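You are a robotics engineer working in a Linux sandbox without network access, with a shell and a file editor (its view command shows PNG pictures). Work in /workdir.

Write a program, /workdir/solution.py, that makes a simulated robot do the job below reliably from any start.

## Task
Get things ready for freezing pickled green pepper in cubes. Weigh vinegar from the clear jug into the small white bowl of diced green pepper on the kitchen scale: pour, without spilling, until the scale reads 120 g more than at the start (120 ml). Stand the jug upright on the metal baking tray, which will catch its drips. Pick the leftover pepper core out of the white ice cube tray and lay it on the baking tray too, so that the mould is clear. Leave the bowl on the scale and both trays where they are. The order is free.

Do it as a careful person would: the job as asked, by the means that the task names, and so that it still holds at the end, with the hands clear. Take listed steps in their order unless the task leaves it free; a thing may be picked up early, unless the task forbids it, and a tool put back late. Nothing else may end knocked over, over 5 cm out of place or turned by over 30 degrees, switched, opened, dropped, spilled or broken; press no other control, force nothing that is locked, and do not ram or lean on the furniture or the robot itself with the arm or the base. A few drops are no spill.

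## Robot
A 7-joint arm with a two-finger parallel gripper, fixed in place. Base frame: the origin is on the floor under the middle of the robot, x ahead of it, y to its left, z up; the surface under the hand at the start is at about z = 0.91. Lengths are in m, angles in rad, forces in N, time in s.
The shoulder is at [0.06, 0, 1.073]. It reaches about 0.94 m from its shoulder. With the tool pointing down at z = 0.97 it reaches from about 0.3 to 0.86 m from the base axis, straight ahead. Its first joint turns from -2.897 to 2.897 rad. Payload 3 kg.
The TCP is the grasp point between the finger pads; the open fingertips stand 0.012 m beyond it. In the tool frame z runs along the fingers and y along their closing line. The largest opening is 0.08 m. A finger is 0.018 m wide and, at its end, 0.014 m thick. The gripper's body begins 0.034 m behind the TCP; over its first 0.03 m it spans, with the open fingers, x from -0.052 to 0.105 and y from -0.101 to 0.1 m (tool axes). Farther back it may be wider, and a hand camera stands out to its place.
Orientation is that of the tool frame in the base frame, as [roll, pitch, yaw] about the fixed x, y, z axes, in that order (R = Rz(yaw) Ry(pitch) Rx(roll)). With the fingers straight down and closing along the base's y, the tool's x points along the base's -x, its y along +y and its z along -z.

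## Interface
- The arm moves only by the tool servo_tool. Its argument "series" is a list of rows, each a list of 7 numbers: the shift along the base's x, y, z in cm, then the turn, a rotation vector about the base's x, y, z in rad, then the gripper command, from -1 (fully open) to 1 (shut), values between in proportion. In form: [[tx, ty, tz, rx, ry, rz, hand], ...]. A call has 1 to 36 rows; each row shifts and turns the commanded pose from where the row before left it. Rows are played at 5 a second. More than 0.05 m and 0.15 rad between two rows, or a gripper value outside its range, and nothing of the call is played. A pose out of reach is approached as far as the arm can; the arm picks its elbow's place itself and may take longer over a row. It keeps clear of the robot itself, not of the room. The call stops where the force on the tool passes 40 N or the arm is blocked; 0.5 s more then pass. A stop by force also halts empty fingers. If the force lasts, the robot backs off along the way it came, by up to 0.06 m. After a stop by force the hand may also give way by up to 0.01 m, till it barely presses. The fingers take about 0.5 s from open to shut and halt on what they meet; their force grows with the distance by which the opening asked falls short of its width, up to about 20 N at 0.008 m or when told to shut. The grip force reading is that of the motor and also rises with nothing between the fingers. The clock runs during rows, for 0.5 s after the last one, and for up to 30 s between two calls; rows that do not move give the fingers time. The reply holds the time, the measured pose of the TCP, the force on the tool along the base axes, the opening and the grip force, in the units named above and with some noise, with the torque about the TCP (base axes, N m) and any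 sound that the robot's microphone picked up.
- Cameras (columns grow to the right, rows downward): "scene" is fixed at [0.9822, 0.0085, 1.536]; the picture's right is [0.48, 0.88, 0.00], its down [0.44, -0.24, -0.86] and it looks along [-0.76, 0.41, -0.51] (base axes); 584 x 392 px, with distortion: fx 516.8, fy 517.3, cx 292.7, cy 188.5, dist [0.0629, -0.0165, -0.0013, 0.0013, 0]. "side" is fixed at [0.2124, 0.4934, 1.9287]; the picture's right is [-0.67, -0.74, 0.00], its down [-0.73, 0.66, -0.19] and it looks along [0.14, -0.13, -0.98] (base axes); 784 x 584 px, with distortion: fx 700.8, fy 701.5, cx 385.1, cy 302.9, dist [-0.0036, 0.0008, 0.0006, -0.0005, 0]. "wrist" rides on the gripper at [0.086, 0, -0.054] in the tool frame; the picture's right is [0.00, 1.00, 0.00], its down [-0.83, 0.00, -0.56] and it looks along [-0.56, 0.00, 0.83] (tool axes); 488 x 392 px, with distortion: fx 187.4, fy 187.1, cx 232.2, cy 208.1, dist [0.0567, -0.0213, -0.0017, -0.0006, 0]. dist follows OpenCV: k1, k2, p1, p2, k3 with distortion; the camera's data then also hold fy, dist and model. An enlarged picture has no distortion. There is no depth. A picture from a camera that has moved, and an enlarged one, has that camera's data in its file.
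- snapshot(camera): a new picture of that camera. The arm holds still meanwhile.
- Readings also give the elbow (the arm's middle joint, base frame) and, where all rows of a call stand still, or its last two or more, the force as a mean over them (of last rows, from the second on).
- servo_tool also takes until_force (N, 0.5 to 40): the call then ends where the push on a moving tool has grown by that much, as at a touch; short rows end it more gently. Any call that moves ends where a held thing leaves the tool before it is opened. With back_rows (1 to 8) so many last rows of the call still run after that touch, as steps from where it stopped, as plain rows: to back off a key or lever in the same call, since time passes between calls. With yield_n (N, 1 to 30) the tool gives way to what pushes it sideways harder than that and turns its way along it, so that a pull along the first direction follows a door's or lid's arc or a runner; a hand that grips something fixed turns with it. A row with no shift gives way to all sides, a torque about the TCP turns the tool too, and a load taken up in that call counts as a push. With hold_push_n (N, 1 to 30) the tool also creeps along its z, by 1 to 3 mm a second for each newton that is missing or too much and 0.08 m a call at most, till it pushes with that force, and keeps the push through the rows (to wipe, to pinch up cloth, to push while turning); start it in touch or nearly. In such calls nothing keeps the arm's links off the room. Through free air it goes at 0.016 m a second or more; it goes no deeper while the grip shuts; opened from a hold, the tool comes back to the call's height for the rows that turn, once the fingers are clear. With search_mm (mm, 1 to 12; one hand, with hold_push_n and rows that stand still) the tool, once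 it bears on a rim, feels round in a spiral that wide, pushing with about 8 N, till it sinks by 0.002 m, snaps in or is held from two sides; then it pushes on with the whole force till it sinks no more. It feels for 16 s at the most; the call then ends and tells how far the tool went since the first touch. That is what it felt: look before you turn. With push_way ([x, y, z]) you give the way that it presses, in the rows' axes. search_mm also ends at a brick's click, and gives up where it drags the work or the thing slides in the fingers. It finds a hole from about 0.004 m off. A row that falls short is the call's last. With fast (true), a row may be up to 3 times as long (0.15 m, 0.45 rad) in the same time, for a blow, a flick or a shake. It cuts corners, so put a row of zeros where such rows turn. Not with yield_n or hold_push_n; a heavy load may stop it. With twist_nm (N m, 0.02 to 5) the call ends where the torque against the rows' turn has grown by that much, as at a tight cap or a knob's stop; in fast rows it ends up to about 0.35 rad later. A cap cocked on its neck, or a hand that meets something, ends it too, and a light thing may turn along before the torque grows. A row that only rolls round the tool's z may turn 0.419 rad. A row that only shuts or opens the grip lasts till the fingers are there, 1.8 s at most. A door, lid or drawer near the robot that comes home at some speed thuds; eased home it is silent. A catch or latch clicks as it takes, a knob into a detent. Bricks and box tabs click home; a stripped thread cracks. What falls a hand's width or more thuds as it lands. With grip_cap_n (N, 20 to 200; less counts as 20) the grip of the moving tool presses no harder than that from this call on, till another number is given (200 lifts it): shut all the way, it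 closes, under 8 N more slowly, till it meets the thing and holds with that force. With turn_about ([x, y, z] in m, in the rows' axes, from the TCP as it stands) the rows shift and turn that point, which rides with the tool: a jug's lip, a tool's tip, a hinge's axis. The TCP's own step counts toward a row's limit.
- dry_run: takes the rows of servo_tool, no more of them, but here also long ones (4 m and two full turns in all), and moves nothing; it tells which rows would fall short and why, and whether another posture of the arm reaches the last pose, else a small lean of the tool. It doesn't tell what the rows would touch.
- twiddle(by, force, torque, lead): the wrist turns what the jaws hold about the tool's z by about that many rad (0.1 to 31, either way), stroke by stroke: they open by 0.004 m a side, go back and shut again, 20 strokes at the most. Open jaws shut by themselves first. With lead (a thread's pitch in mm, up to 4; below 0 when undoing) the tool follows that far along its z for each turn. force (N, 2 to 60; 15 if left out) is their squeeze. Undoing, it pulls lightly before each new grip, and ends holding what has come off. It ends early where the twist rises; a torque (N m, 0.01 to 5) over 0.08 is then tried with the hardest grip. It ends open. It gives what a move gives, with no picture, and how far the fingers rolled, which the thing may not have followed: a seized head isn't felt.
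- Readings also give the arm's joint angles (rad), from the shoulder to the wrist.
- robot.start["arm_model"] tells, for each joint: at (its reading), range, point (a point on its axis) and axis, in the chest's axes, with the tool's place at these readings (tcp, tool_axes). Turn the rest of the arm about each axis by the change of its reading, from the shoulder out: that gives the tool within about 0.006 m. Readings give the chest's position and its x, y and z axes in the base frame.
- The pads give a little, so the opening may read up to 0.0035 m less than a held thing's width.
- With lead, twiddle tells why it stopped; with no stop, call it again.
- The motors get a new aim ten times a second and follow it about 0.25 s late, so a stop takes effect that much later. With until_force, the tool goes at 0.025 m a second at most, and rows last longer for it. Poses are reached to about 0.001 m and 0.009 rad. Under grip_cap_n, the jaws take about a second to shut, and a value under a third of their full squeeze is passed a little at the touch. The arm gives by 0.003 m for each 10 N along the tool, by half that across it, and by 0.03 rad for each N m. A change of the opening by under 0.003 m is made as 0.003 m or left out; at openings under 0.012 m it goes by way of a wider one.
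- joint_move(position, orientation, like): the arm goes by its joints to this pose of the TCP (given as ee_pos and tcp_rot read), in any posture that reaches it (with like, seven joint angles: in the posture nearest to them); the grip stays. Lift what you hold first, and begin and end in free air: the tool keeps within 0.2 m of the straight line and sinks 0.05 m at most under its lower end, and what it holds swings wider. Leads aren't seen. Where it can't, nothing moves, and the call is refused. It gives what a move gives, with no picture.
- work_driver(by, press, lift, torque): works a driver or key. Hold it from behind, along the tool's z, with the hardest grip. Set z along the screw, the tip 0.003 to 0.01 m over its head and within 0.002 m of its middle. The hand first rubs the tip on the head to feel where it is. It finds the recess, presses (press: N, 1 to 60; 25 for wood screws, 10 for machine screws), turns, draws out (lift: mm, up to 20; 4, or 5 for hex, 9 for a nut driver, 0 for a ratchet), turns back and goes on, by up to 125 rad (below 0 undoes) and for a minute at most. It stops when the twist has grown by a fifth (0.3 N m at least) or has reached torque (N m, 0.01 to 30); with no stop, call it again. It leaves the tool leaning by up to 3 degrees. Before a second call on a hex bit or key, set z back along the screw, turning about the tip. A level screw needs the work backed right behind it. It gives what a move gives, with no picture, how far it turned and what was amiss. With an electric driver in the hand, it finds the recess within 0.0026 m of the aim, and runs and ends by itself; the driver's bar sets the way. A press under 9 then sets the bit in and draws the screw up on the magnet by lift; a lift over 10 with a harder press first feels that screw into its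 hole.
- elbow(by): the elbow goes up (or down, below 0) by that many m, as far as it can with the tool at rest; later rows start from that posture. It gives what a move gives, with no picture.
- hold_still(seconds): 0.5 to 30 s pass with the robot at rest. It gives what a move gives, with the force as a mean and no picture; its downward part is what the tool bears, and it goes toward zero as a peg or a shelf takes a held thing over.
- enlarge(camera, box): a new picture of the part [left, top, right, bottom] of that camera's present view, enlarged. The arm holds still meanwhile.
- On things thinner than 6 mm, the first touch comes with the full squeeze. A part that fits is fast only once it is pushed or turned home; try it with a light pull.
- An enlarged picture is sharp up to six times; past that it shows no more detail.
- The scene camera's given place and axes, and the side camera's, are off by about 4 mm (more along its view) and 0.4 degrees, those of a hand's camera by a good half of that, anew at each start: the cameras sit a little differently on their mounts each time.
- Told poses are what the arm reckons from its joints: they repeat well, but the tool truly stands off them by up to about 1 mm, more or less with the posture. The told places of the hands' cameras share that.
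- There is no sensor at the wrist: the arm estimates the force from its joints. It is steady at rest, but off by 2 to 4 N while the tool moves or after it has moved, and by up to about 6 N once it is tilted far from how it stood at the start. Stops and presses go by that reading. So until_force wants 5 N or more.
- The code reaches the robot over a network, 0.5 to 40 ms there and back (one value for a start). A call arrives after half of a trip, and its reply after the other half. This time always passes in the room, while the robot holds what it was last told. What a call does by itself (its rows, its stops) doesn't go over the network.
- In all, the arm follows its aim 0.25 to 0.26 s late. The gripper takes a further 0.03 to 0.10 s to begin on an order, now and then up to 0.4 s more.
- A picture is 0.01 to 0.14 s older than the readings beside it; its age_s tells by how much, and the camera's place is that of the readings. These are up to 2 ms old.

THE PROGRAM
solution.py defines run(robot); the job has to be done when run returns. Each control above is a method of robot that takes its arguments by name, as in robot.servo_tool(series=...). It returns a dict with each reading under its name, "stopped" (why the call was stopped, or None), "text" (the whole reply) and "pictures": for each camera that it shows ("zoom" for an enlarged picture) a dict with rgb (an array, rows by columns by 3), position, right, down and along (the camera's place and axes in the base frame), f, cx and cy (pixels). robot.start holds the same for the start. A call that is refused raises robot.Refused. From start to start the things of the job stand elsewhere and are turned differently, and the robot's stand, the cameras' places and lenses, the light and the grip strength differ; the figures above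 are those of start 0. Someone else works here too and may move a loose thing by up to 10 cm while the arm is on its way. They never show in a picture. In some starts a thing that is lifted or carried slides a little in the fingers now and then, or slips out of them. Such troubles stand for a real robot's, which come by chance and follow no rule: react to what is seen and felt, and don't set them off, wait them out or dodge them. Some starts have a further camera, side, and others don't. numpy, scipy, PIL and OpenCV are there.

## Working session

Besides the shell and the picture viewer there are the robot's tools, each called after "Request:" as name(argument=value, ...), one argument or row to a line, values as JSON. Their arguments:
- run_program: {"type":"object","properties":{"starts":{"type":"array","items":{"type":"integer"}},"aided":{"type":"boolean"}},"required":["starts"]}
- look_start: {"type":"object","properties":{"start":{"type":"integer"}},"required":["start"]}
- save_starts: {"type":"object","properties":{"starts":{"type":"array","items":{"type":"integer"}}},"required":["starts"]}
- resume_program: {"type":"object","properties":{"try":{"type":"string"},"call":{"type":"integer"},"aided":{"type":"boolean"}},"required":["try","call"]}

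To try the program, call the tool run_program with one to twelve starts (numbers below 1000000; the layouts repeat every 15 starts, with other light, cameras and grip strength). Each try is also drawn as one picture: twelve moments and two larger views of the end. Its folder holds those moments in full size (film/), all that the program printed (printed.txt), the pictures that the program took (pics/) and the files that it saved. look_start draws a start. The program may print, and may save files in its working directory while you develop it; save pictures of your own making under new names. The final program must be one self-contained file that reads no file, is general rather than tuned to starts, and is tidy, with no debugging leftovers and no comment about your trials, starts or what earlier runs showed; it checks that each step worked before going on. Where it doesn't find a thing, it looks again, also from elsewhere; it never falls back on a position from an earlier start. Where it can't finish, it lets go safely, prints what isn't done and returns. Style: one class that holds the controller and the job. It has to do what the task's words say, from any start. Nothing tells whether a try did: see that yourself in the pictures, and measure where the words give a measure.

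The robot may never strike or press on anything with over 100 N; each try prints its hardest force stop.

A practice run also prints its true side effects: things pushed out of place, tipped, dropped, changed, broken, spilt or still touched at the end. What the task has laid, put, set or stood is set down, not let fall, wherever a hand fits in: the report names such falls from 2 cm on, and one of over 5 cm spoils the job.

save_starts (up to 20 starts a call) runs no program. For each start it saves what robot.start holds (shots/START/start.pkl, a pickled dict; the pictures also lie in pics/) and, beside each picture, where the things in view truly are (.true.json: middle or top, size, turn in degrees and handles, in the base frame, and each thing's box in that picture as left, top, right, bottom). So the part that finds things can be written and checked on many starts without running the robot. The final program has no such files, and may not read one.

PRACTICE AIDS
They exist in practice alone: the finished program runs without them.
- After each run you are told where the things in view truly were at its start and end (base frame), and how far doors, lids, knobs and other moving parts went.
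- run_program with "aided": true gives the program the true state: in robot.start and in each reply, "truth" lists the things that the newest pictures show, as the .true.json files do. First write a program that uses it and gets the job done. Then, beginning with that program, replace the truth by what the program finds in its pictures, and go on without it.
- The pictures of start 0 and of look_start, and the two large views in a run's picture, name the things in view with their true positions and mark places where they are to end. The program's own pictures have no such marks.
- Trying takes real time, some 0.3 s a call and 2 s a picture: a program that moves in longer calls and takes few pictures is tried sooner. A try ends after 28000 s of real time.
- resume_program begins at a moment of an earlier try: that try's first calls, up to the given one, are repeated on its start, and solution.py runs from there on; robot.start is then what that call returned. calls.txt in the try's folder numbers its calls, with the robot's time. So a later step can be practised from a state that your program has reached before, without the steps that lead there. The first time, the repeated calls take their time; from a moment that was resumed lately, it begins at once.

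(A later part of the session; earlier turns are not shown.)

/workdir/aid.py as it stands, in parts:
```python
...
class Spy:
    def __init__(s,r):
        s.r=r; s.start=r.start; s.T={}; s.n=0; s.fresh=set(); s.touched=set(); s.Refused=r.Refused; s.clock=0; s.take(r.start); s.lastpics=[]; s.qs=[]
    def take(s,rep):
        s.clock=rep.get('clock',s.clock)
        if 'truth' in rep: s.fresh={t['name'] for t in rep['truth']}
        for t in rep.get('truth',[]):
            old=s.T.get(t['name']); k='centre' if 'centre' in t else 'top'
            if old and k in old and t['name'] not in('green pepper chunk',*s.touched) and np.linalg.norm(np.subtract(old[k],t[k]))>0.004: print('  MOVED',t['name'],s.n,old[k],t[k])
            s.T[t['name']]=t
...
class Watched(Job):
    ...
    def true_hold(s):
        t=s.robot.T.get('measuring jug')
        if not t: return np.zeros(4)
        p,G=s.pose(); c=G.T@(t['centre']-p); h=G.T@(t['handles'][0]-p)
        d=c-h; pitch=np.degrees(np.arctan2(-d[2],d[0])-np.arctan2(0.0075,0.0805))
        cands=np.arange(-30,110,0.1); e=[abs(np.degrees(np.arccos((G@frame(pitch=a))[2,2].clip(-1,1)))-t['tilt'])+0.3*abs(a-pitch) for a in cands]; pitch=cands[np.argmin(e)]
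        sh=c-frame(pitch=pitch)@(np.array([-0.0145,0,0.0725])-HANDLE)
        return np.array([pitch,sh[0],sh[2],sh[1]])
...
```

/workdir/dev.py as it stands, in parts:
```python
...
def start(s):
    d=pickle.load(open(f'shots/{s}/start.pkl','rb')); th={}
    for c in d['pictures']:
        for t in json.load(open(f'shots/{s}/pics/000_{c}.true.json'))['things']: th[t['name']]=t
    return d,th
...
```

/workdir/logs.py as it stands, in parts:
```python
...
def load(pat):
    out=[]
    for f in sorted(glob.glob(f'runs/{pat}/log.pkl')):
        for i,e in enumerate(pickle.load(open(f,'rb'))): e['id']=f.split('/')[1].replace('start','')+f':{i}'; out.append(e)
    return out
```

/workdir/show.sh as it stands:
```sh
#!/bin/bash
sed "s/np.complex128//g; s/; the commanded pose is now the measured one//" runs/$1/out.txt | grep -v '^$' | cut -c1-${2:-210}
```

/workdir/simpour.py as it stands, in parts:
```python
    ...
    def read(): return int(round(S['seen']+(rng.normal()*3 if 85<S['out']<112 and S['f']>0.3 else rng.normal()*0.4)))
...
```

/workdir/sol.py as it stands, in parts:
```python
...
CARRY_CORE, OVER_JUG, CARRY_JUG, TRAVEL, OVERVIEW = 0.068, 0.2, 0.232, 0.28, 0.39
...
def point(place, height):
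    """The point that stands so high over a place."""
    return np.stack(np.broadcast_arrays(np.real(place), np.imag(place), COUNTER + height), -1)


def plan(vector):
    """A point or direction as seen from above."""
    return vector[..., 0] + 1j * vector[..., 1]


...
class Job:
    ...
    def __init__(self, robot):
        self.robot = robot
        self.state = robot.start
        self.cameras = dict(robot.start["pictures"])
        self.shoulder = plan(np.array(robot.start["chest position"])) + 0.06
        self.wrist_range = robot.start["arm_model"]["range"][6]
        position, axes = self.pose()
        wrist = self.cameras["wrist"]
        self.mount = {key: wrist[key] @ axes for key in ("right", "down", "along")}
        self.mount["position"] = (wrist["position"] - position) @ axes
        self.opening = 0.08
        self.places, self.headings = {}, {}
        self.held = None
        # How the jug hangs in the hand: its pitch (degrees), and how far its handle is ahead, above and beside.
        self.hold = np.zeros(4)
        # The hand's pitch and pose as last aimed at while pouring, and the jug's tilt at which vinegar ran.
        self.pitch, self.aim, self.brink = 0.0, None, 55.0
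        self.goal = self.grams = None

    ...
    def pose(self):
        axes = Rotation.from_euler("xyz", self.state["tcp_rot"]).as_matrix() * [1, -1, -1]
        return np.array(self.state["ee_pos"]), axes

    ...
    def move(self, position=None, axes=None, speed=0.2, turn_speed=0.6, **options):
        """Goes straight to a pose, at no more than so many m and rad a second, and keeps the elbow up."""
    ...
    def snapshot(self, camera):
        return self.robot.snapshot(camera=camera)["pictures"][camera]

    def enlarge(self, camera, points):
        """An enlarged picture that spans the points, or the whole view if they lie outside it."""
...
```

```bash
cd /workdir && ls runs/026_start18 runs/026_start18/film; tail -n +105 runs/026_start18/calls.txt | head -25 | cut -c1-250; cat runs/026_start18/printed.txt | head -30
```

```text
runs/026_start18:
calls.txt
film
film.png
log.pkl
out.txt
pics
printed.txt
solution.py

runs/026_start18/film:
00_0s.png
01_12s.png
02_30s.png
03_41s.png
04_51s.png
05_61s.png
06_80s.png
07_90s.png
08_96s.png
09_111s.png
10_134s.png
11_144s.png
105 104.2 s servo_tool
106 105.7 s servo_tool
107 107.2 s servo_tool
108 108.2 s servo_tool
109 111.3 s servo_tool
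110 111.3 s enlarge
111 111.6 s dry_run
112 115.3 s servo_tool
113 115.3 s enlarge
114 116.5 s servo_tool
115 117.2 s servo_tool
116 117.2 s snapshot
117 119.4 s servo_tool
118 122.2 s servo_tool
119 124.5 s servo_tool
120 127.0 s servo_tool
121 128.2 s servo_tool
122 129.3 s servo_tool
123 130.2 s servo_tool
124 133.9 s servo_tool
125 133.9 s enlarge
126 134.4 s enlarge
127 134.9 s enlarge
128 136.4 s servo_tool
129 136.4 s enlarge
[65 68s] TROUBLE RuntimeError('the jug has moved') come_to_jug ['weigh_vinegar', 'f', 'grip_jug', 'come_to_jug']
[121 128s] TROUBLE RuntimeError('stopped in row 3: the held thing left the tool; the commanded pose is now the measured one') play ['weigh_vinegar', 'f', 'lift_jug', 'move', 'play']
  MOVED tray 122 [0.315, 0.318, 0.914] [0.311, 0.313, 0.914]
  MOVED baking tray 122 [0.315, 0.318, 0.919] [0.311, 0.313, 0.919]
  MOVED small white bowl 123 [0.421, 0.654, 0.961] [0.407, 0.664, 0.961]
[127 134s] TROUBLE RuntimeError('no camera shows the scale') find_again ['weigh_vinegar', 'find_again']
[131 136s] TROUBLE RuntimeError('no camera shows the scale') find_again ['weigh_vinegar', 'find_again']
[135 139s] TROUBLE RuntimeError('no camera shows the scale') find_again ['weigh_vinegar', 'find_again']
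[139 142s] TROUBLE RuntimeError('no camera shows the scale') find_again ['weigh_vinegar', 'find_again']
Not done: weighing the vinegar and standing the jug on the baking tray (no camera shows the scale).
The scale reads 0 g more than at the start.
```

```bash
cd /workdir && grep -l "left the tool" runs/*/out.txt runs/*/printed.txt 2>/dev/null; for r in 021_start10 022_start18; do echo == $r; ./show.sh $r 200 | grep -E "lift_jug|hold |!!|TROUBLE|come_to_bowl|stand_jug|turn_jug"; done
```

```text
runs/021_start10/out.txt
runs/022_start18/out.txt
runs/026_start18/out.txt
runs/013_start14/printed.txt
runs/021_start10/printed.txt
runs/022_start18/printed.txt
runs/026_start18/printed.txt
== 021_start10
  !! 25 31.2 stopped in row 7: the force on the tool changed by as much as was asked; the com [] [0.4769, -0.1936, 0.9332] [-1.1, 0.6, -0.5] [-0.274, -0.04, -0.161, 2.52, -0.014, 0.658, -0.223]
[47 50s] turn_jug p [0.6607, -0.1115, 1.1899] w 0.0801 g 0.2 F [-1.2, -0.3, 0.0]
[71 86s] lift_jug p [0.6254, -0.1924, 1.0262] w 0.0221 g 16.4 F [0.4, 1.0, 0.2]
  !! 72 88.5 stopped in row 9: the held thing left the tool; the commanded pose is now the me [] [0.6358, -0.1697, 1.0615] [-2.1, -0.7, 0.6] [-0.075, 0.169, -0.225, 1.881, 0.044, 1.096, 1.707]
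[72 88s] TROUBLE RuntimeError('stopped in row 9: the held thing left the tool') play ['weigh_vinegar', 'f', 'lift_jug', 'move', 'play']
[95 113s] lift_jug p [0.6216, -0.194, 1.0257] w 0.0221 g 17.0 F [-0.7, -0.2, -0.3]
[102 126s]  hold True exp 67.0 got [69.7, 4.1, -1.1, 0.8] true [69.0, 1.8, -4.7, -0.9] w 0.0218
[103 127s] come_to_bowl p [0.5729, -0.117, 1.1423] w 0.0218 g 28.1 F [-0.6, 0.7, -5.2]
[107 131s]  hold True exp 69.7 got [70.2, 3.6, -2.3, 0.5] true [69.8, 2.9, -4.0, -0.2] w 0.0218
52.0:69 54.0:69 56.0:69 58.0:69 60.0:69 62.0:72 63.0:85 63.3:97 [126 139s]  hold True exp 70.2 got [69.9, 3.5, -3.0, 0.5] true [69.6, 2.0, -4.6, -1.2] w 0.0218
63.1:106 63.2:114 63.3:120 63.5:124 63.9:127 64.5:133 65.0:139 65.5:146 [143 146s]  hold True exp 69.9 got [69.8, 3.8, -3.4, 0.9] true [70.0, 2.7, -3.9, -0.7] w 0.0218
61.2:171 61.2:170 61.2:171 61.2:171 [159 154s]  hold True exp 69.8 got [70.2, 4.5, -2.3, 1.6] true [69.9, 2.3, -4.2, -1.0] w 0.0218
[195 169s] stand_jug p [0.6845, -0.0071, 1.1745] w 0.0218 g 27.8 F [-0.5, -0.1, -4.1]
[204 180s]  hold True exp 70.2 got [70.4, 3.9, -1.1, 0.9] true [70.5, 3.1, -4.8, -0.7] w 0.0218
[235 216s] TROUBLE RuntimeError('the jug stands off the tray') weigh_vinegar ['weigh_vinegar']
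[256 237s] TROUBLE RuntimeError('the jug has moved') come_to_jug ['weigh_vinegar', 'f', 'grip_jug', 'come_to_jug']
[302 284s] TROUBLE RuntimeError('the jug is not to be seen') locate ['weigh_vinegar', 'f', 'jug_is_on_tray', 'locate']
[370 354s] lift_jug p [0.3109, -0.2672, 1.0304] w 0.0221 g 17.4 F [0.0, 0.3, 0.5]
[377 370s]  hold True exp 67.0 got [55.6, 1.1, 0.4, 0.8] true [56.0, 0.2, -2.2, -0.3] w 0.0221
[379 372s]  hold True exp 67.6 got [72.3, 0.4, -0.4, 1.1] true [72.7, -0.1, -2.9, -0.8] w 0.0221
[380 373s] stand_jug p [0.5775, -0.1171, 1.1426] w 0.0218 g 28.3 F [-0.5, -0.8, -4.2]
[387 379s]  hold True exp 72.3 got [78.3, -0.5, -1.5, 0.8] true [78.2, -2.3, -3.8, -0.4] w 0.0218
== 022_start18
  !! 25 32.3 stopped in row 7: the force on the tool changed by as much as was asked; the com [] [0.3663, 0.3858, 0.9326] [-0.4, 0.0, -0.4] [0.625, 0.051, 0.272, 2.409, -0.016, 0.684, 0.325]
[70 73s] lift_jug p [0.5141, 0.4941, 1.0258] w 0.0221 g 16.5 F [-0.6, 0.3, 0.6]
[77 90s]  hold True exp 67.0 got [65.2, 4.1, -3.0, 2.3] true [64.7, 3.4, -5.9, -0.3] w 0.0221
[79 91s]  hold True exp 71.0 got [76.4, 3.0, -5.3, 3.0] true [76.0, 2.5, -6.3, -0.2] w 0.0218
[80 92s] come_to_bowl p [0.5098, 0.3948, 1.1421] w 0.0218 g 27.8 F [-2.5, 0.7, -3.8]
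[84 96s]  hold True exp 76.4 got [82.7, 2.0, -11.6, 2.6] true [82.7, 1.6, -12.5, 0.4] w 0.0218
52.0:69 54.0:69 56.0:69 58.0:69 60.0:69 62.0:72 63.0:87 63.1:97 [103 103s]  hold True exp 82.7 got [82.9, 2.4, -10.9, 2.6] true [82.3, 1.0, -12.1, -0.1] w 0.0218
63.3:104 63.4:110 63.7:115 64.0:121 64.3:125 64.8:132 65.1:137 65.5:143 [120 109s]  hold True exp 82.9 got [82.4, 1.1, -13.9, 2.3] true [82.5, 1.1, -12.6, -0.6] w 0.0218
61.0:172 [136 115s]  hold True exp 82.4 got [82.3, 1.0, -13.5, 2.5] true [82.8, 1.7, -12.4, 0.5] w 0.0218
[165 127s] stand_jug p [0.4861, 0.5408, 1.1802] w 0.0218 g 27.8 F [-3.5, 1.6, -3.5]
  !! 166 128.6 stopped in row 4: the held thing left the tool; the commanded pose is now the me [] [0.5147, 0.5205, 1.1656] [-3.7, 1.4, 0.6] [0.394, 0.354, 0.365, 1.492, 0.572, 1.225, 1.319]
[166 129s] TROUBLE RuntimeError('stopped in row 4: the held thing left the tool') play ['weigh_vinegar', 'f', 'stand_jug', 'move', 'play']
[201 154s] turn_jug p [0.6049, 0.4087, 1.1907] w 0.0801 g 0.0 F [-2.0, -0.2, 0.4]
[226 186s] lift_jug p [0.5163, 0.4253, 1.0265] w 0.0221 g 16.7 F [-1.6, 0.3, -0.1]
[233 204s]  hold True exp 67.0 got [55.7, 3.4, -0.8, 1.9] true [56.0, 5.0, -3.2, -0.1] w 0.0218
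[235 206s]  hold True exp 67.7 got [66.4, 4.5, -0.8, 1.5] true [65.8, 3.8, -4.0, -0.8] w 0.0221
[236 207s] stand_jug p [0.5083, 0.3926, 1.1414] w 0.0218 g 27.8 F [-4.1, 2.5, -1.5]
[242 214s]  hold True exp 66.4 got [74.4, 5.4, -2.6, 2.3] true [73.1, 3.2, -5.8, -0.5] w 0.0218
```

```bash
cd /workdir && cat runs/013_start14/printed.txt | cut -c1-220 | head -60; cat exp_probe.py | head -60
```

```text
first 69 5.1
  core 7.0 [0.012, 0.469, 0.958] -95.0 21
  core 8.7 [0.012, 0.469, 0.958] -95.0 21
  !! 22 16.6 stopped in row 2: the held thing left the tool; the commanded pose is now the measured one ['stopped in row 2: the held thing left the tool; the commanded pose is now the measured one'] [0.0116, 0.4689, 0.95
core lifted 18.2 p [0.012, 0.4689, 1.0021] F [0.2, 0.6, -2.1] w 0.0384 g 21.5 q [1.157, -0.155, 0.511, 2.416, 0.099, 0.866, 0.112]
core over tray 21.7 p [0.2119, 0.4579, 1.0017] F [0.7, -0.1, -0.9] w 0.0384 g 21.8 q [0.956, -0.108, 0.291, 2.382, 0.038, 0.866, -0.351]
  !! 28 24.5 stopped in row 6: the force on the tool changed by as much as was asked; the commanded pose now lies on the row's line, as far along as the tool got ["stopped in row 6: the force on the tool changed by as mu
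core down 24.5 p [0.2122, 0.4579, 0.94] F [0.2, 1.0, 0.5] w 0.0384 g 21.8 q [0.948, 0.009, 0.302, 2.436, -0.007, 0.7, -0.316]
  core 28.8 [0.212, 0.45, 0.931] -95.0 1
  dry would fall short: row 1, 2 (row 1: the arm is stretched; short by 0.13 m and 0.175 rad; no clear posture reaches the last pose from here; it does with the tool turned by [0.524, -0.087, 0.0] rad about the base axes
rim 38.3 p [0.2267, 0.6683, 1.0377] F [1.6, -0.1, 1.6] w 0.0042 g 25.7 q [1.072, 0.476, 0.319, 1.517, -0.168, 1.164, -0.668]
rim turned 46.2 p [0.2654, 0.7444, 1.0513] F [0.3, 0.2, -6.4] w 0.0038 g 26.2 q [1.278, 0.866, 0.052, 0.808, -0.042, 1.47, 1.054]
  !! 49 50.8 None ['out of reach, approached as far as the arm can: row 2 (row 2: the arm is stretched; short by 0.018 m and 0.0 rad)'] [0.264, 0.7432, 1.0932] [0.9, 2.4, -1.2] [1.29, 1.035, 0.052, 0.393, -0.045, 1.712, 
  !! 50 52.1 None ['out of reach, approached as far as the arm can: row 1 (row 1: the arm is stretched; short by 0.029 m and 0.0 rad)'] [0.2638, 0.7418, 1.0995] [0.1, 1.6, -0.8] [1.288, 0.998, 0.052, 0.445, -0.044, 1.696
  !! 51 53.0 None ['out of reach, approached as far as the arm can: row 1 (row 1: the arm is stretched; short by 0.029 m and 0.0 rad)'] [0.2635, 0.7405, 1.1029] [0.0, 2.3, -0.9] [1.29, 1.014, 0.051, 0.405, -0.044, 1.717,
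  MOVED jug 56.6 (-0.001+0.009j) 3
jug gripped 67.7 p [0.3652, 0.662, 1.0259] F [1.5, 0.0, 1.4] w 0.022 g 18.1 q [1.248, 0.625, -0.152, 1.286, 0.089, 1.234, 1.482]
  hold 76.8 [ 3.19e+01 -0.00e+00 -1.80e-03] -0.0002 tilt 32 w 0.022 q [1.248, 0.632, -0.136, 0.995, 0.079, 1.517, 1.52]
  hold 80.1 [ 3.7e+01 -1.6e-03 -2.9e-03] -0.0001 tilt 38 w 0.022 q [1.23, 0.499, -0.079, 1.18, 0.037, 1.466, 1.161]
  hold 85.5 [ 6.57e+01 -2.20e-03 -2.70e-03] -0.0003 tilt 35 w 0.022 q [0.99, 0.84, 0.082, 0.639, 0.443, 1.918, 1.152]
  !! 78 91.9 None ['out of reach, approached as far as the arm can: row 12 (row 12: the arm is stretched; short by 0.011 m and 0.0 rad)'] [0.2676, 0.7297, 1.1557] [0.4, 2.0, -6.0] [1.141, 0.972, 0.099, 0.401, 0.367, 1.75
  hold 91.9 [ 6.65e+01 -1.90e-03 -2.40e-03] -0.0002 tilt 44 w 0.022 q [1.141, 0.972, 0.099, 0.401, 0.367, 1.758, 1.232]
  !! 82 92.8 None ['out of reach, approached as far as the arm can: row 1 (row 1: the arm is stretched; short by 0.007 m and 0.0 rad)'] [0.2655, 0.7317, 1.1554] [0.7, 1.4, -5.8] [1.141, 0.944, 0.106, 0.452, 0.361, 1.731,
pour 43.4 69 0.0 94.0
pour 44.8 69 0.0 94.8
pour 46.2 69 0.0 95.6
pour 47.6 69 0.0 96.5
pour 49.0 69 0.0 97.3
pour 50.4 69 0.0 98.1
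pour 51.8 69 0.0 99.1
pour 53.2 69 0.0 99.9
pour 54.6 69 0.0 100.7
pour 56.0 69 0.0 101.5
pour 57.4 69 0.0 102.4
pour 58.8 69 0.0 103.2
pour 60.2 72 2.3 104.0
pour 61.3 84 8.9 104.9
pour 61.3 96 12.6 105.7
pour 60.8 102 9.5 106.5
pour 60.8 105 6.1 107.3
pour 61.3 108 4.7 108.1
pour 62.0 113 5.6 108.9
pour 62.6 121 8.2 109.7
pour 62.7 128 8.5 110.5
pour 62.8 133 7.2 111.3
pour 63.2 134 3.6 112.1
pour 64.0 139 5.2 112.9
pour 64.6 145 6.6 113.7
pour 65.1 156 10.9 114.5
pour 64.7 174 11.1 116.1
pour 63.7 172 2.9 116.9
pour 63.9 172 1.2 117.7
pour 64.4 174 2.0 118.5
pour 64.7 182 6.8 119.3
pour 64.0 184 3.5 120.9
pour 63.7 184 1.4 121.7
pour 63.7 185 1.3 122.5
pour 63.7 185 0.5 123.3
pour 63.8 186 1.0 124.1
pour 63.8 186 0.4 124.9

def exp_run(s):
    r=s.robot
    if abs(s.state['ee_pos'][0]-0.012)<0.005:
        for d in [(1,0,0),(-1,0,0),(0,1,0),(0,-1,0),(0,0,1),(0,0,-1),(.7,.7,0),(.7,0,-.7)]:
            for L in (0.01,0.045,0.12):
                print(d,L,r.r.dry_run(series=[s.row(np.array(d)*L)])['text'][:260])
        for a in (-.14,.14,-.6,.6): print('turn',a,r.r.dry_run(series=[s.row((0,0,0),(0,0,a))])['text'][:260])
        print(r.r.dry_run(series=[s.row()])['text'])
        print(r.start['arm_model']['range'])
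        try:
            rep=r.joint_move(position=[0.15,0.38,1.3],orientation=s.state['tcp_rot'],like=s.state['joint angles']); print(rep['text'])
        except r.Refused as e: print(e)
        return
    s.survey(); s.locate('jug')
    def tj():
        r.snapshot(camera='wrist'); return s.true('jug')
    c,h=tj(); s.opening=0.036
    s.travel(c-0.08*h,h,0.17)
    scans=[[(-0.076,z) for z in np.arange(.148,.117,-.002)],[(x,0.116) for x in np.arange(-.112,-.079,.002)],
           [(-0.078-d*.707,0.1165+d*.707) for d in np.arange(.038,.001,-.003)]]
    for sc in scans:
        for x,z in sc:
            s.move(point(c+x*h,z),frame(h),speed=0.05)
            s.set_opening(0,grip_cap_n=20); w=s.state['width']; p=s.pose()[0]
            c2,h2=tj(); l=(plan(p)-c)/h; l2=(plan(p)-c2)/h2
            print(f'probe x {l.real*1e3:.1f} z {(p[2]-COUNTER)*1e3:.1f} -> w {w*1e3:.1f} after x {l2.real*1e3:.1f} y {l2.imag*1e3:.1f}',r.T['measuring jug']['tilt'],r.T['measuring jug']['centre'],s.state['force'])
            s.set_opening(0.036); c,h=c2,h2
        s.move(point(c+x*h,0.17))
Watched.run=exp_run
```

View /workdir/runs/026_start18/film/10_134s.png

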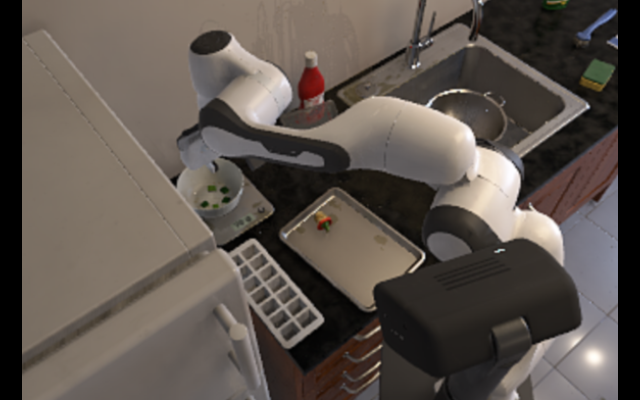

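```bash
cd /workdir && cat > exp_lift.py <<'EOF'

def exp_run(s):
    r=s.robot
    s.opening=0
    def show(tag):
        r.snapshot(camera='wrist'); t=s.true_hold(); j=r.T['measuring jug']
        print(tag,'t',s.state['clock'],'z',round(s.pose()[0][2],4),'hold',np.round(t*[1,1e3,1e3,1e3],1),'tilt',j['tilt'],'cz',j['centre'][2],'w',s.state['width'],'g',s.state['gripper_force'],'F',s.state['force'])
    show('start')
    position,axes=s.pose()
    try:
        for k in range(1,4): s.move(position+axes@[0.012*k/3,0,0.035*k/3],speed=0.025); show('a')
        for k in range(1,4): s.move(position+axes@[0.012,0,0.035+0.04*k/3],speed=0.02); show('b')
        for k in range(1,4): s.move(position+axes@[0.012,0,0.075+0.03*k/3],speed=0.06); show('c')
        for k in range(10): s.state=r.hold_still(seconds=1); show('h')
    except RuntimeError as e: print(e); show('x')
Watched.run=exp_run
EOF
cat sol.py aid.py exp_lift.py > solution.py
```

```text
(no output)
```

Request:
resume_program(
  try="026_start18",
  call=118,
  aided=true,
)

```text
start 18: the program crashed; ended at 122 s after 0 calls; force stops 0; side effects: jug is still touched; picture: runs/027_start18/film.png
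truly, at the start (base frame, m): measuring jug middle [0.575, 0.439, 0.982], turned 137.0 degrees; small white bowl middle [0.421, 0.654, 0.961], turned 135.0 degrees; tray top [0.315, 0.318, 0.914], turned 53.0 degrees; red pepper core middle [0.147, 0.491, 0.958], turned -140.0 degrees; baking tray middle [0.315, 0.318, 0.919], turned 53.0 degrees; dish soap flip lid middle [0.732, 0.456, 1.129], turned to -0.0 degrees (shut 0.0, open 150.0); kitchen scale tare button middle [0.385, 0.54, 0.929], slid to -0.0 (shut 0.0, open 0.002); dish soap middle [0.732, 0.456, 1.016], turned -45.0 degrees
truly, at the end (base frame, m): measuring jug middle [0.567, 0.426, 0.983], turned 167.0 degrees; small white bowl middle [0.421, 0.654, 0.961], turned 135.0 degrees; tray top [0.315, 0.318, 0.914], turned 53.0 degrees; red pepper core middle [0.365, 0.385, 0.931], turned -142.0 degrees; kitchen scale tare button middle [0.385, 0.54, 0.929], slid to -0.0 (shut 0.0, open 0.002); green pepper chunk middle [0.419, 0.623, 0.935], turned -94.0 degrees; green pepper chunk middle [0.446, 0.637, 0.935], turned -37.0 degrees; dish soap middle [0.732, 0.456, 1.016], turned -45.0 degrees; dish soap flip lid middle [0.732, 0.456, 1.129], turned to -0.0 degrees (shut 0.0, open 150.0); kitchen scale middle [0.407, 0.64, 0.919], turned -45.0 degrees; green pepper chunk middle [0.392, 0.641, 0.935], turned -149.0 degrees; baking tray middle [0.315, 0.318, 0.919], turned 53.0 degrees; green pepper chunk middle [0.448, 0.669, 0.935], turned 23.0 degrees; green pepper chunk middle [0.395, 0.67, 0.935], turned 152.0 degrees; top sink unit drawer middle [0.351, 0.393, 0.788], slid to 0.0 (shut 0.0, open 0.475); ice cube tray middle [0.166, 0.484, 0.926], turned -135.0 degrees
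truly, parts that move: dish soap flip lid turns from 0 (shut) to 150 (open) degrees: -0 at the start, -0 to -0 on the way, -0 at the end; kitchen scale tare button slides from 0 (shut) to 2 (open) mm: -0 at the start, -0 to -0 on the way, -0 at the end; top sink unit drawer slides from 0 (shut) to 475 (open) mm: 0 at the start, 0 to 0 on the way, 0 at the end; freezer door turns from 0 (shut) to 112 (open) degrees: 0 at the start, 0 to 0 on the way, 0 at the end; second sink unit drawer slides from 0 (shut) to 475 (open) mm: 0 at the start, 0 to 0 on the way, 0 at the end; tap spout turns from 0 (shut) to 60 (open) degrees: 0 at the start, 0 to 0 on the way, 0 at the end; tap lever turns from 0 (shut) to 40 (open) degrees: -0 at the start, -0 to -0 on the way, -0 at the end
Traceback (most recent call last):
  File "solution.py", line 1062, in run
    j=Watched(Spy(robot))
  File "solution.py", line 242, in __init__
    wrist = self.cameras["wrist"]
            ~~~~~~~~~~~~^^^^^^^^^
KeyError: 'wrist'
```

```bash
cd /workdir && python3 - <<'EOF'
s=open('aid.py').read()
s=s.replace("s.r=r; s.start=r.start;","s.r=r; s.start=dict(r.start); s.resumed();")
s=s.replace("    def take(s,rep):","""    def resumed(s):
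        if 'wrist' not in s.start.get('pictures',{}) or 'arm_model' not in s.start:
            s.start['pictures']={c:s.r.snapshot(camera=c)['pictures'][c] for c in ('wrist','scene','side')}
            s.start.setdefault('arm_model',{'range':[[-2.897,2.897]]*6+[RANGE7]}); s.start.setdefault('chest position',[0,0,1.073])
    def take(s,rep):""")
import pickle
st=pickle.load(open('shots/18/start.pkl','rb'))
print(st['arm_model']['range'], st['chest position'])
s=s.replace("RANGE7",repr(list(st['arm_model']['range'][6])))
open('aid.py','w').write(s)
EOF
cat sol.py aid.py exp_lift.py > solution.py
```

```text
[[-2.86234, 2.86234], [-1.72788, 1.72788], [-2.86234, 2.86234], [0.10472, 3.03687], [-2.86234, 2.86234], [-0.57596, 3.12414], [-3.64774, 2.07694]] [0.0, -0.0, 1.073]
```

Request:
resume_program(
  try="026_start18",
  call=118,
  aided=true,
)

```text
start 18: the program ran to its end; ended at 147 s after 42 calls; force stops 0; side effects: jug is still touched; picture: runs/028_start18/film.png
truly, at the start (base frame, m): measuring jug middle [0.575, 0.439, 0.982], turned 137.0 degrees; small white bowl middle [0.421, 0.654, 0.961], turned 135.0 degrees; tray top [0.315, 0.318, 0.914], turned 53.0 degrees; red pepper core middle [0.147, 0.491, 0.958], turned -140.0 degrees; baking tray middle [0.315, 0.318, 0.919], turned 53.0 degrees; dish soap flip lid middle [0.732, 0.456, 1.129], turned to -0.0 degrees (shut 0.0, open 150.0); kitchen scale tare button middle [0.385, 0.54, 0.929], slid to -0.0 (shut 0.0, open 0.002); dish soap middle [0.732, 0.456, 1.016], turned -45.0 degrees
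truly, at the end (base frame, m): measuring jug middle [0.546, 0.432, 1.061], turned 167.0 degrees; small white bowl middle [0.421, 0.654, 0.961], turned 135.0 degrees; tray top [0.315, 0.318, 0.914], turned 53.0 degrees; red pepper core middle [0.365, 0.385, 0.931], turned -142.0 degrees; dish soap flip lid middle [0.732, 0.456, 1.129], turned to -0.0 degrees (shut 0.0, open 150.0); dish soap middle [0.732, 0.456, 1.016], turned -45.0 degrees; kitchen scale tare button middle [0.385, 0.54, 0.929], slid to -0.0 (shut 0.0, open 0.002); green pepper chunk middle [0.419, 0.623, 0.935], turned -94.0 degrees; green pepper chunk middle [0.446, 0.637, 0.935], turned -37.0 degrees; green pepper chunk middle [0.392, 0.641, 0.935], turned -149.0 degrees; green pepper chunk middle [0.448, 0.669, 0.935], turned 23.0 degrees; kitchen scale middle [0.407, 0.64, 0.919], turned -45.0 degrees; baking tray middle [0.315, 0.318, 0.919], turned 53.0 degrees; green pepper chunk middle [0.395, 0.67, 0.935], turned 152.0 degrees; top sink unit drawer middle [0.351, 0.393, 0.788], slid to 0.0 (shut 0.0, open 0.475); ice cube tray middle [0.166, 0.484, 0.926], turned -135.0 degrees
truly, parts that move: dish soap flip lid turns from 0 (shut) to 150 (open) degrees: -0 at the start, -0 to -0 on the way, -0 at the end; kitchen scale tare button slides from 0 (shut) to 2 (open) mm: -0 at the start, -0 to -0 on the way, -0 at the end; top sink unit drawer slides from 0 (shut) to 475 (open) mm: 0 at the start, 0 to 0 on the way, 0 at the end
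  MOVED measuring jug 2 [0.567, 0.426, 0.983] [0.565, 0.426, 0.988]
  MOVED measuring jug 4 [0.565, 0.426, 0.988] [0.563, 0.427, 0.993]
  MOVED measuring jug 6 [0.563, 0.427, 0.993] [0.559, 0.428, 0.998]
  MOVED measuring jug 8 [0.559, 0.428, 0.998] [0.546, 0.431, 1.005]
  MOVED measuring jug 10 [0.546, 0.431, 1.005] [0.546, 0.431, 1.018]
  MOVED measuring jug 12 [0.546, 0.431, 1.018] [0.546, 0.431, 1.031]
  MOVED measuring jug 14 [0.546, 0.431, 1.031] [0.546, 0.431, 1.041]
  MOVED measuring jug 16 [0.546, 0.431, 1.041] [0.546, 0.43, 1.051]
  MOVED measuring jug 18 [0.546, 0.43, 1.051] [0.546, 0.432, 1.062]
```

```bash
cd /workdir && grep -v MOVED runs/028_start18/out.txt | cut -c1-220
```

```text
start t 122.2 z 1.0358 hold [-0.1  3.4  1.6  0. ] tilt 0 cz 0.983 w 0.0221 g 16.7 F [-1.9, 0.1, 0.2]
a t 123.4 z 1.0475 hold [ 4.8  2.8  0.2 -0.7] tilt 5 cz 0.988 w 0.0221 g 16.8 F [-0.3, 1.2, -5.2]
a t 124.5 z 1.0595 hold [11.   2.9 -1.1 -0.4] tilt 11 cz 0.993 w 0.0221 g 16.6 F [-1.0, 1.0, -6.4]
a t 125.7 z 1.0707 hold [17.9  2.7 -1.5  0.2] tilt 18 cz 0.998 w 0.0221 g 16.9 F [-0.5, -0.3, -6.6]
b t 127.0 z 1.0844 hold [26.9  1.5 -2.5 -0.3] tilt 27 cz 1.005 w 0.0221 g 17.0 F [-0.6, 0.8, -6.4]
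b t 128.3 z 1.0975 hold [26.9  1.6 -2.6 -0.4] tilt 27 cz 1.018 w 0.0221 g 16.7 F [-0.6, 0.3, -5.2]
b t 129.7 z 1.1105 hold [26.9  1.7 -2.6 -0.4] tilt 27 cz 1.031 w 0.0221 g 17.0 F [1.3, 0.6, -6.0]
c t 130.4 z 1.1209 hold [26.9  1.6 -3.  -0.6] tilt 27 cz 1.041 w 0.0221 g 16.5 F [1.3, 0.5, -6.2]
c t 131.1 z 1.1308 hold [26.9  1.6 -2.9 -0.5] tilt 27 cz 1.051 w 0.0221 g 16.7 F [-0.1, -0.6, -7.2]
c t 131.8 z 1.1414 hold [26.9  1.4 -2.5  0. ] tilt 27 cz 1.062 w 0.0221 g 16.8 F [0.4, -1.0, -5.5]
h t 133.4 z 1.1411 hold [26.9  1.5 -3.2  0.3] tilt 27 cz 1.061 w 0.0221 g 16.9 F [0.6, -1.1, -4.9]
h t 134.9 z 1.1411 hold [26.9  1.5 -3.2  0.3] tilt 27 cz 1.061 w 0.0221 g 16.7 F [0.6, -1.2, -4.8]
h t 136.5 z 1.1411 hold [26.9  1.5 -3.2  0.3] tilt 27 cz 1.061 w 0.0221 g 16.4 F [0.6, -1.1, -4.8]
h t 138.0 z 1.1411 hold [26.9  1.5 -3.2  0.3] tilt 27 cz 1.061 w 0.0221 g 16.5 F [0.7, -1.2, -4.8]
h t 139.5 z 1.1411 hold [26.9  1.5 -3.2  0.3] tilt 27 cz 1.061 w 0.0221 g 17.4 F [0.7, -1.1, -4.8]
h t 141.1 z 1.1411 hold [26.9  1.5 -3.2  0.3] tilt 27 cz 1.061 w 0.0221 g 17.1 F [0.7, -1.0, -4.9]
h t 142.6 z 1.1411 hold [26.9  1.5 -3.2  0.3] tilt 27 cz 1.061 w 0.0221 g 17.0 F [0.6, -1.1, -4.8]
h t 144.1 z 1.1411 hold [26.9  1.5 -3.2  0.3] tilt 27 cz 1.061 w 0.0221 g 17.0 F [0.6, -1.1, -4.9]
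h t 145.7 z 1.1411 hold [26.9  1.5 -3.2  0.3] tilt 27 cz 1.061 w 0.0221 g 16.7 F [0.7, -1.1, -4.9]
h t 147.2 z 1.1411 hold [26.9  1.5 -3.2  0.3] tilt 27 cz 1.061 w 0.0221 g 16.5 F [0.6, -1.2, -4.9]
cpu 0.735167382 clock 147.2 calls 39 qmin [0.56, 0.23, 0.22, 1.59, -0.06, 1.1, -2.11] qmax [0.58, 0.26, 0.23, 1.79, -0.05, 1.33, -2.1]
```

```bash
cd /workdir && cat > exp_lift.py <<'EOF'

def exp_run(s):
    r=s.robot; r.touched.add('measuring jug')
    s.opening=0
    def show(tag):
        r.snapshot(camera='wrist'); t=s.true_hold(); j=r.T['measuring jug']
        print(tag,'t',s.state['clock'],'z',round(s.pose()[0][2],4),'hold',np.round(t*[1,1e3,1e3,1e3],1),'tilt',j['tilt'],'cz',j['centre'][2],'w',s.state['width'],'g',s.state['gripper_force'],'F',s.state['force'])
    show('start')
    position,axes=s.pose()
    try:
        s.move(point(plan(s.pose()[0]), CARRY_JUG), speed=0.06); show('c')
        for k in range(3): s.state=r.hold_still(seconds=1); show('h')
    except RuntimeError as e: print(e); show('x')
Watched.run=exp_run
EOF
cat sol.py aid.py exp_lift.py > solution.py
```

```text
(no output)
```

Request:
resume_program(
  try="026_start18",
  call=120,
  aided=true,
)

```text
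start 18: the program ran to its end; ended at 133 s after 12 calls; force stops 0; side effects: jug is still touched; picture: runs/029_start18/film.png
truly, at the start (base frame, m): measuring jug middle [0.575, 0.439, 0.982], turned 137.0 degrees; small white bowl middle [0.421, 0.654, 0.961], turned 135.0 degrees; tray top [0.315, 0.318, 0.914], turned 53.0 degrees; red pepper core middle [0.147, 0.491, 0.958], turned -140.0 degrees; baking tray middle [0.315, 0.318, 0.919], turned 53.0 degrees; dish soap flip lid middle [0.732, 0.456, 1.129], turned to -0.0 degrees (shut 0.0, open 150.0); kitchen scale tare button middle [0.385, 0.54, 0.929], slid to -0.0 (shut 0.0, open 0.002); dish soap middle [0.732, 0.456, 1.016], turned -45.0 degrees
truly, at the end (base frame, m): measuring jug middle [0.547, 0.431, 1.062], turned 167.0 degrees; small white bowl middle [0.421, 0.654, 0.961], turned 135.0 degrees; tray top [0.315, 0.318, 0.914], turned 53.0 degrees; red pepper core middle [0.365, 0.385, 0.931], turned -142.0 degrees; dish soap flip lid middle [0.732, 0.456, 1.129], turned to -0.0 degrees (shut 0.0, open 150.0); dish soap middle [0.732, 0.456, 1.016], turned -45.0 degrees; kitchen scale tare button middle [0.385, 0.54, 0.929], slid to -0.0 (shut 0.0, open 0.002); green pepper chunk middle [0.419, 0.623, 0.935], turned -94.0 degrees; green pepper chunk middle [0.446, 0.637, 0.935], turned -37.0 degrees; green pepper chunk middle [0.392, 0.641, 0.935], turned -149.0 degrees; green pepper chunk middle [0.448, 0.669, 0.935], turned 23.0 degrees; kitchen scale middle [0.407, 0.64, 0.919], turned -45.0 degrees; baking tray middle [0.315, 0.318, 0.919], turned 53.0 degrees; green pepper chunk middle [0.395, 0.67, 0.935], turned 152.0 degrees; top sink unit drawer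 middle [0.351, 0.393, 0.788], slid to 0.0 (shut 0.0, open 0.475); ice cube tray middle [0.166, 0.484, 0.926], turned -135.0 degrees
truly, parts that move: dish soap flip lid turns from 0 (shut) to 150 (open) degrees: -0 at the start, -0 to -0 on the way, -0 at the end; kitchen scale tare button slides from 0 (shut) to 2 (open) mm: -0 at the start, -0 to -0 on the way, -0 at the end; top sink unit drawer slides from 0 (shut) to 475 (open) mm: 0 at the start, 0 to 0 on the way, 0 at the end
```

```bash
cd /workdir && grep -v MOVED runs/029_start18/out.txt | cut -c1-220
```

```text
start t 127.0 z 1.1103 hold [26.9  2.6 -2.4  0. ] tilt 27 cz 1.031 w 0.0221 g 16.8 F [-1.1, 0.4, -6.6]
c t 128.2 z 1.1417 hold [26.8  1.9 -2.8 -0.2] tilt 27 cz 1.062 w 0.0221 g 16.4 F [-0.6, -0.2, -4.9]
h t 129.7 z 1.1417 hold [26.9  1.9 -2.8 -0.3] tilt 27 cz 1.062 w 0.0221 g 16.8 F [-0.6, -0.2, -4.6]
h t 131.3 z 1.1417 hold [26.9  1.9 -2.8 -0.3] tilt 27 cz 1.062 w 0.0221 g 17.2 F [-0.6, -0.1, -4.6]
h t 132.8 z 1.1417 hold [26.9  1.9 -2.8 -0.3] tilt 27 cz 1.062 w 0.0221 g 16.5 F [-0.7, -0.3, -4.6]
cpu 0.19696944400000005 clock 132.8 calls 9 qmin [0.56, 0.23, 0.23, 1.59, -0.05, 1.33, -2.11] qmax [0.56, 0.23, 0.23, 1.59, -0.05, 1.33, -2.11]
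```

```bash
cd /workdir && cat > exp_lift.py <<'EOF'

def exp_run(s):
    r=s.robot; r.touched.add('measuring jug')
    s.opening=0
    last=[None]
    def show(tag):
        r.enlarge(camera='wrist',box=[100,50,400,350]); t=s.true_hold(); j=r.T['measuring jug']
        if last[0] is None or np.abs((t-last[0])*[1,1e3,1e3,1e3]).max()>1.6 or tag=='x':
            print(tag,'t',s.state['clock'],'z',round(s.pose()[0][2],4),'hold',np.round(t*[1,1e3,1e3,1e3],1),'tilt',j['tilt'],'cz',j['centre'][2],'w',s.state['width'],'g',s.state['gripper_force'],'F',s.state['force'])
        last[0]=t
    show('start')
    position,axes=s.pose()
    try:
        for k in range(40):
            s.move(position+axes@[-0.06*((k+1)%2),0,0.03*(k//2%2)], speed=0.06); show('c')
        show('x')
    except RuntimeError as e: print(e); show('x')
Watched.run=exp_run
EOF
cat sol.py aid.py exp_lift.py > solution.py
```

```text
(no output)
```

Request:
resume_program(
  try="026_start18",
  call=120,
  aided=true,
)

```text
start 18: the program ran to its end; ended at 195 s after 85 calls; force stops 0; side effects: jug is still touched; picture: runs/030_start18/film.png
truly, at the start (base frame, m): measuring jug middle [0.575, 0.439, 0.982], turned 137.0 degrees; small white bowl middle [0.421, 0.654, 0.961], turned 135.0 degrees; tray top [0.315, 0.318, 0.914], turned 53.0 degrees; red pepper core middle [0.147, 0.491, 0.958], turned -140.0 degrees; baking tray middle [0.315, 0.318, 0.919], turned 53.0 degrees; dish soap flip lid middle [0.732, 0.456, 1.129], turned to -0.0 degrees (shut 0.0, open 150.0); kitchen scale tare button middle [0.385, 0.54, 0.929], slid to -0.0 (shut 0.0, open 0.002); dish soap middle [0.732, 0.456, 1.016], turned -45.0 degrees
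truly, at the end (base frame, m): measuring jug middle [0.545, 0.431, 1.06], turned 167.0 degrees; small white bowl middle [0.421, 0.654, 0.961], turned 135.0 degrees; tray top [0.315, 0.318, 0.914], turned 53.0 degrees; red pepper core middle [0.365, 0.385, 0.931], turned -142.0 degrees; dish soap flip lid middle [0.732, 0.456, 1.129], turned to -0.0 degrees (shut 0.0, open 150.0); dish soap middle [0.732, 0.456, 1.016], turned -45.0 degrees; kitchen scale tare button middle [0.385, 0.54, 0.929], slid to -0.0 (shut 0.0, open 0.002); green pepper chunk middle [0.419, 0.623, 0.935], turned -94.0 degrees; green pepper chunk middle [0.446, 0.637, 0.935], turned -37.0 degrees; green pepper chunk middle [0.392, 0.641, 0.935], turned -149.0 degrees; green pepper chunk middle [0.448, 0.669, 0.935], turned 23.0 degrees; kitchen scale middle [0.407, 0.64, 0.919], turned -45.0 degrees; baking tray middle [0.315, 0.318, 0.919], turned 53.0 degrees; green pepper chunk middle [0.395, 0.67, 0.935], turned 152.0 degrees; top sink unit drawer middle [0.351, 0.393, 0.788], slid to 0.0 (shut 0.0, open 0.475); ice cube tray middle [0.166, 0.484, 0.926], turned -135.0 degrees
truly, parts that move: dish soap flip lid turns from 0 (shut) to 150 (open) degrees: -0 at the start, -0 to -0 on the way, -0 at the end; kitchen scale tare button slides from 0 (shut) to 2 (open) mm: -0 at the start, -0 to -0 on the way, -0 at the end; top sink unit drawer slides from 0 (shut) to 475 (open) mm: 0 at the start, 0 to 0 on the way, 0 at the end
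```

```bash
cd /workdir && grep -v MOVED runs/030_start18/out.txt | cut -c1-220
```

```text
start t 127.0 z 1.1103 hold [26.9  2.6 -2.4  0. ] tilt 27 cz 1.031 w 0.0221 g 16.8 F [-1.1, 0.4, -6.6]
x t 194.9 z 1.1409 hold [28.9  1.9 -3.  -0.5] tilt 29 cz 1.06 w 0.0221 g 16.9 F [-2.5, 0.0, -4.1]
cpu 1.328290891 clock 194.9 calls 82 qmin [0.52, 0.13, 0.2, 1.59, -0.07, 1.21, -2.12] qmax [0.62, 0.24, 0.31, 1.8, -0.03, 1.33, -2.03]
```

```bash
cd /workdir && for r in runs/0{15,16,17,21,22,23,25,26}_*; do [ -f $r/out.txt ] && echo "$r: $(grep -o 'true \[[^]]*\]' $r/out.txt | sed 's/true //' | tr -d ' ' | tr '\n' ' ' | cut -c1-230)"; done; grep -c "" runs/014_*/printed.txt; grep -h "hold" runs/014_start*/printed.txt | cut -c1-90 | head -60
```

```text
runs/015_start8: [53.0,-1.2,-2.5,-0.7] [65.2,-2.9,-2.7,-0.2] [67.4,-1.6,-1.9,-0.7] [66.8,-2.6,-2.2,-0.8] [67.4,-1.9,-1.7,-0.9] [67.2,-1.9,-1.1,-0.2] [66.8,-2.5,-2.1,-0.3] [66.6,-2.8,-2.0,-0.1] 
runs/015_start9: [65.8,-1.7,-3.2,-0.8] [66.3,-1.2,-3.6,-0.4] [66.3,-2.3,-2.4,-0.5] [66.4,-0.9,-2.3,-0.6] [66.3,-1.7,-3.0,-0.6] [66.6,-0.7,-3.5,-0.5] 
runs/021_start1: [65.0,-6.1,0.4,-0.3] [77.8,-6.8,1.4,-0.4] [78.4,-7.0,1.0,0.2] [78.6,-7.0,1.3,-1.2] [78.6,-7.1,1.0,-0.3] [78.9,-6.1,0.3,-0.3] [78.8,-7.0,0.9,0.0] 
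runs/021_start10: [69.0,1.8,-4.7,-0.9] [69.8,2.9,-4.0,-0.2] [69.6,2.0,-4.6,-1.2] [70.0,2.7,-3.9,-0.7] [69.9,2.3,-4.2,-1.0] [70.5,3.1,-4.8,-0.7] [56.0,0.2,-2.2,-0.3] [72.7,-0.1,-2.9,-0.8] [78.2,-2.3,-3.8,-0.4] 
runs/021_start11: [70.8,-1.5,-2.7,-0.8] [70.7,-2.6,-2.8,-0.7] [70.6,-3.1,-3.5,-0.6] [70.7,-2.7,-2.8,-0.9] [71.4,-1.8,-3.8,-0.7] [71.1,-1.1,-3.1,-0.9] 
runs/021_start9: [67.3,-1.1,-1.6,-0.4] [69.7,-1.2,-2.3,-0.6] [69.8,-0.9,-1.8,-0.9] [69.4,-1.1,-1.9,-1.1] [69.5,-0.7,-2.4,-0.5] [69.2,-2.3,-2.4,-0.4] 
runs/022_start10: [64.2,-2.7,-2.7,-0.6] [74.5,-4.8,-2.0,-1.0] [74.9,-4.5,-2.7,-0.1] [76.9,-7.5,-6.8,-0.0] [77.0,-7.0,-6.5,-0.5] [77.3,-6.9,-6.2,0.0] [79.6,-7.8,-7.9,-0.0] 
runs/022_start12: [67.1,-1.0,-2.7,-0.6] [71.5,-4.2,-4.5,0.0] [71.8,-4.0,-6.7,0.3] [71.7,-3.7,-6.3,0.4] [72.4,-2.6,-6.4,0.4] [77.2,-5.3,-12.6,0.0] 
runs/022_start13: [65.1,-4.0,-2.4,0.1] [65.9,-3.2,-2.1,-0.6] [65.9,-2.9,-2.5,-0.6] [65.5,-3.7,-1.6,-0.5] [66.0,-3.0,-1.7,-0.6] [66.5,-2.5,-2.3,-0.1] 
runs/022_start14: [63.1,-13.2,-7.0,0.1] [63.2,-14.3,-6.3,0.2] [64.0,-12.6,-6.3,-0.6] [63.8,-14.2,-6.5,-0.5] [63.6,-13.5,-6.7,-0.4] [63.5,-13.8,-7.0,-0.4] 
runs/022_start15: 
runs/022_start16: [60.2,-1.1,-3.9,0.2] [67.4,-0.2,-3.9,0.8] [67.8,-0.4,-3.7,0.6] [67.7,-0.2,-4.3,0.2] [67.8,0.6,-3.3,0.1] [67.5,-0.2,-4.0,0.4] [67.4,-0.8,-3.7,0.6] 
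runs/022_start17: [66.9,-0.7,-2.8,-0.1] [67.7,-0.5,-3.6,0.2] [67.1,-0.6,-3.3,-0.3] [66.9,-0.8,-3.3,-0.3] [67.2,-1.1,-2.9,-0.2] [67.4,-0.8,-3.5,-0.7] 
runs/022_start18: [64.7,3.4,-5.9,-0.3] [76.0,2.5,-6.3,-0.2] [82.7,1.6,-12.5,0.4] [82.3,1.0,-12.1,-0.1] [82.5,1.1,-12.6,-0.6] [82.8,1.7,-12.4,0.5] [56.0,5.0,-3.2,-0.1] [65.8,3.8,-4.0,-0.8] [73.1,3.2,-5.8,-0.5] 
runs/023_start13: [0.-3.40.41.5] [21.7-5.2-1.83.2] [69.4,-7.0,8.3,-0.0] [69.6,-5.7,7.8,-0.0] [69.2,-6.5,8.1,0.3] [68.9,-7.4,8.8,-0.4] 
runs/023_start15: 
runs/025_start1: [66.0,-4.8,-3.7,-0.7] [69.0,-5.7,-3.7,-0.0] [70.2,-6.3,-4.2,-0.0] [70.2,-6.4,-3.2,-0.3] [70.2,-6.2,-3.3,-0.1] [70.5,-5.8,-4.0,-0.7] [70.2,-5.7,-4.0,-0.6] 
runs/025_start13: [66.1,-5.6,-3.6,-0.5] [66.4,-6.9,-4.1,0.1] [66.7,-5.7,-3.9,-0.2] [66.1,-6.9,-3.6,-0.4] [66.4,-5.9,-3.6,-0.3] [66.1,-6.2,-4.3,-0.5] [66.2,-6.1,-3.4,0.3] 
runs/025_start15: [68.7,-5.6,-6.3,0.3] [69.5,-4.9,-6.1,1.6] [69.8,-4.5,-5.7,0.8] [70.2,-3.0,-6.4,0.8] [69.5,-4.2,-6.6,1.5] [70.0,-5.0,-6.2,0.7] 
runs/026_start10: [72.8,-7.1,-5.2,-0.2] [72.6,-7.1,-4.7,-0.9] [72.3,-8.0,-4.4,-0.3] [72.3,-7.4,-5.1,-0.8] [72.5,-6.6,-4.9,0.1] [72.4,-7.4,-5.2,0.2] 
runs/026_start12: [69.9,-5.3,-4.9,-0.8] [69.3,-6.2,-3.9,0.1] [69.7,-5.5,-4.6,-0.9] [69.3,-6.3,-4.5,0.5] [69.9,-5.2,-5.3,0.1] [69.7,-4.6,-5.0,-0.1] 
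runs/026_start14: [68.1,-2.5,-9.3,-0.1] [68.4,-3.4,-8.5,-0.1] [68.8,-2.7,-8.8,-0.1] [69.0,-2.5,-8.6,0.3] [68.5,-3.5,-8.9,0.3] [68.7,-2.6,-8.7,0.3] 
runs/026_start18: 
runs/026_start19: [67.2,-7.9,-3.5,0.2] [68.1,-7.1,-4.3,-0.2] [67.4,-8.1,-3.7,-0.2] [67.3,-8.4,-4.3,-0.3] [67.9,-7.7,-4.3,-0.2] [67.7,-7.6,-4.2,-0.9] 
runs/026_start39: [57.2,-6.8,-0.7,-1.0] [74.1,-9.6,0.0,-0.3] [73.6,-10.4,0.5,-1.0] [73.4,-10.5,0.2,-0.6] [74.3,-9.5,0.7,-0.6] [73.9,-9.7,0.1,-1.0] [74.0,-9.7,-0.1,-0.0] 
runs/026_start54: [63.8,-4.3,-0.6,-0.0] [80.8,-5.8,-0.5,-0.5] [80.1,-6.2,0.2,-0.3] [80.7,-5.9,0.4,0.0] [80.1,-6.9,0.5,-0.1] [80.5,-6.0,0.2,-0.1] [80.8,-5.5,-0.4,-0.2] 
runs/026_start59: [70.8,-7.0,-0.3,-0.4] [70.7,-7.3,-0.4,-0.3] [70.7,-7.3,-0.2,-0.5] [70.1,-7.4,-0.4,-0.6] [70.6,-7.1,-0.1,0.2] [70.6,-6.6,-0.6,0.1] 
runs/014_start2/printed.txt:0
runs/014_start3/printed.txt:0
runs/014_start4/printed.txt:0
runs/014_start5/printed.txt:0
runs/014_start6/printed.txt:0
runs/014_start7/printed.txt:0
```

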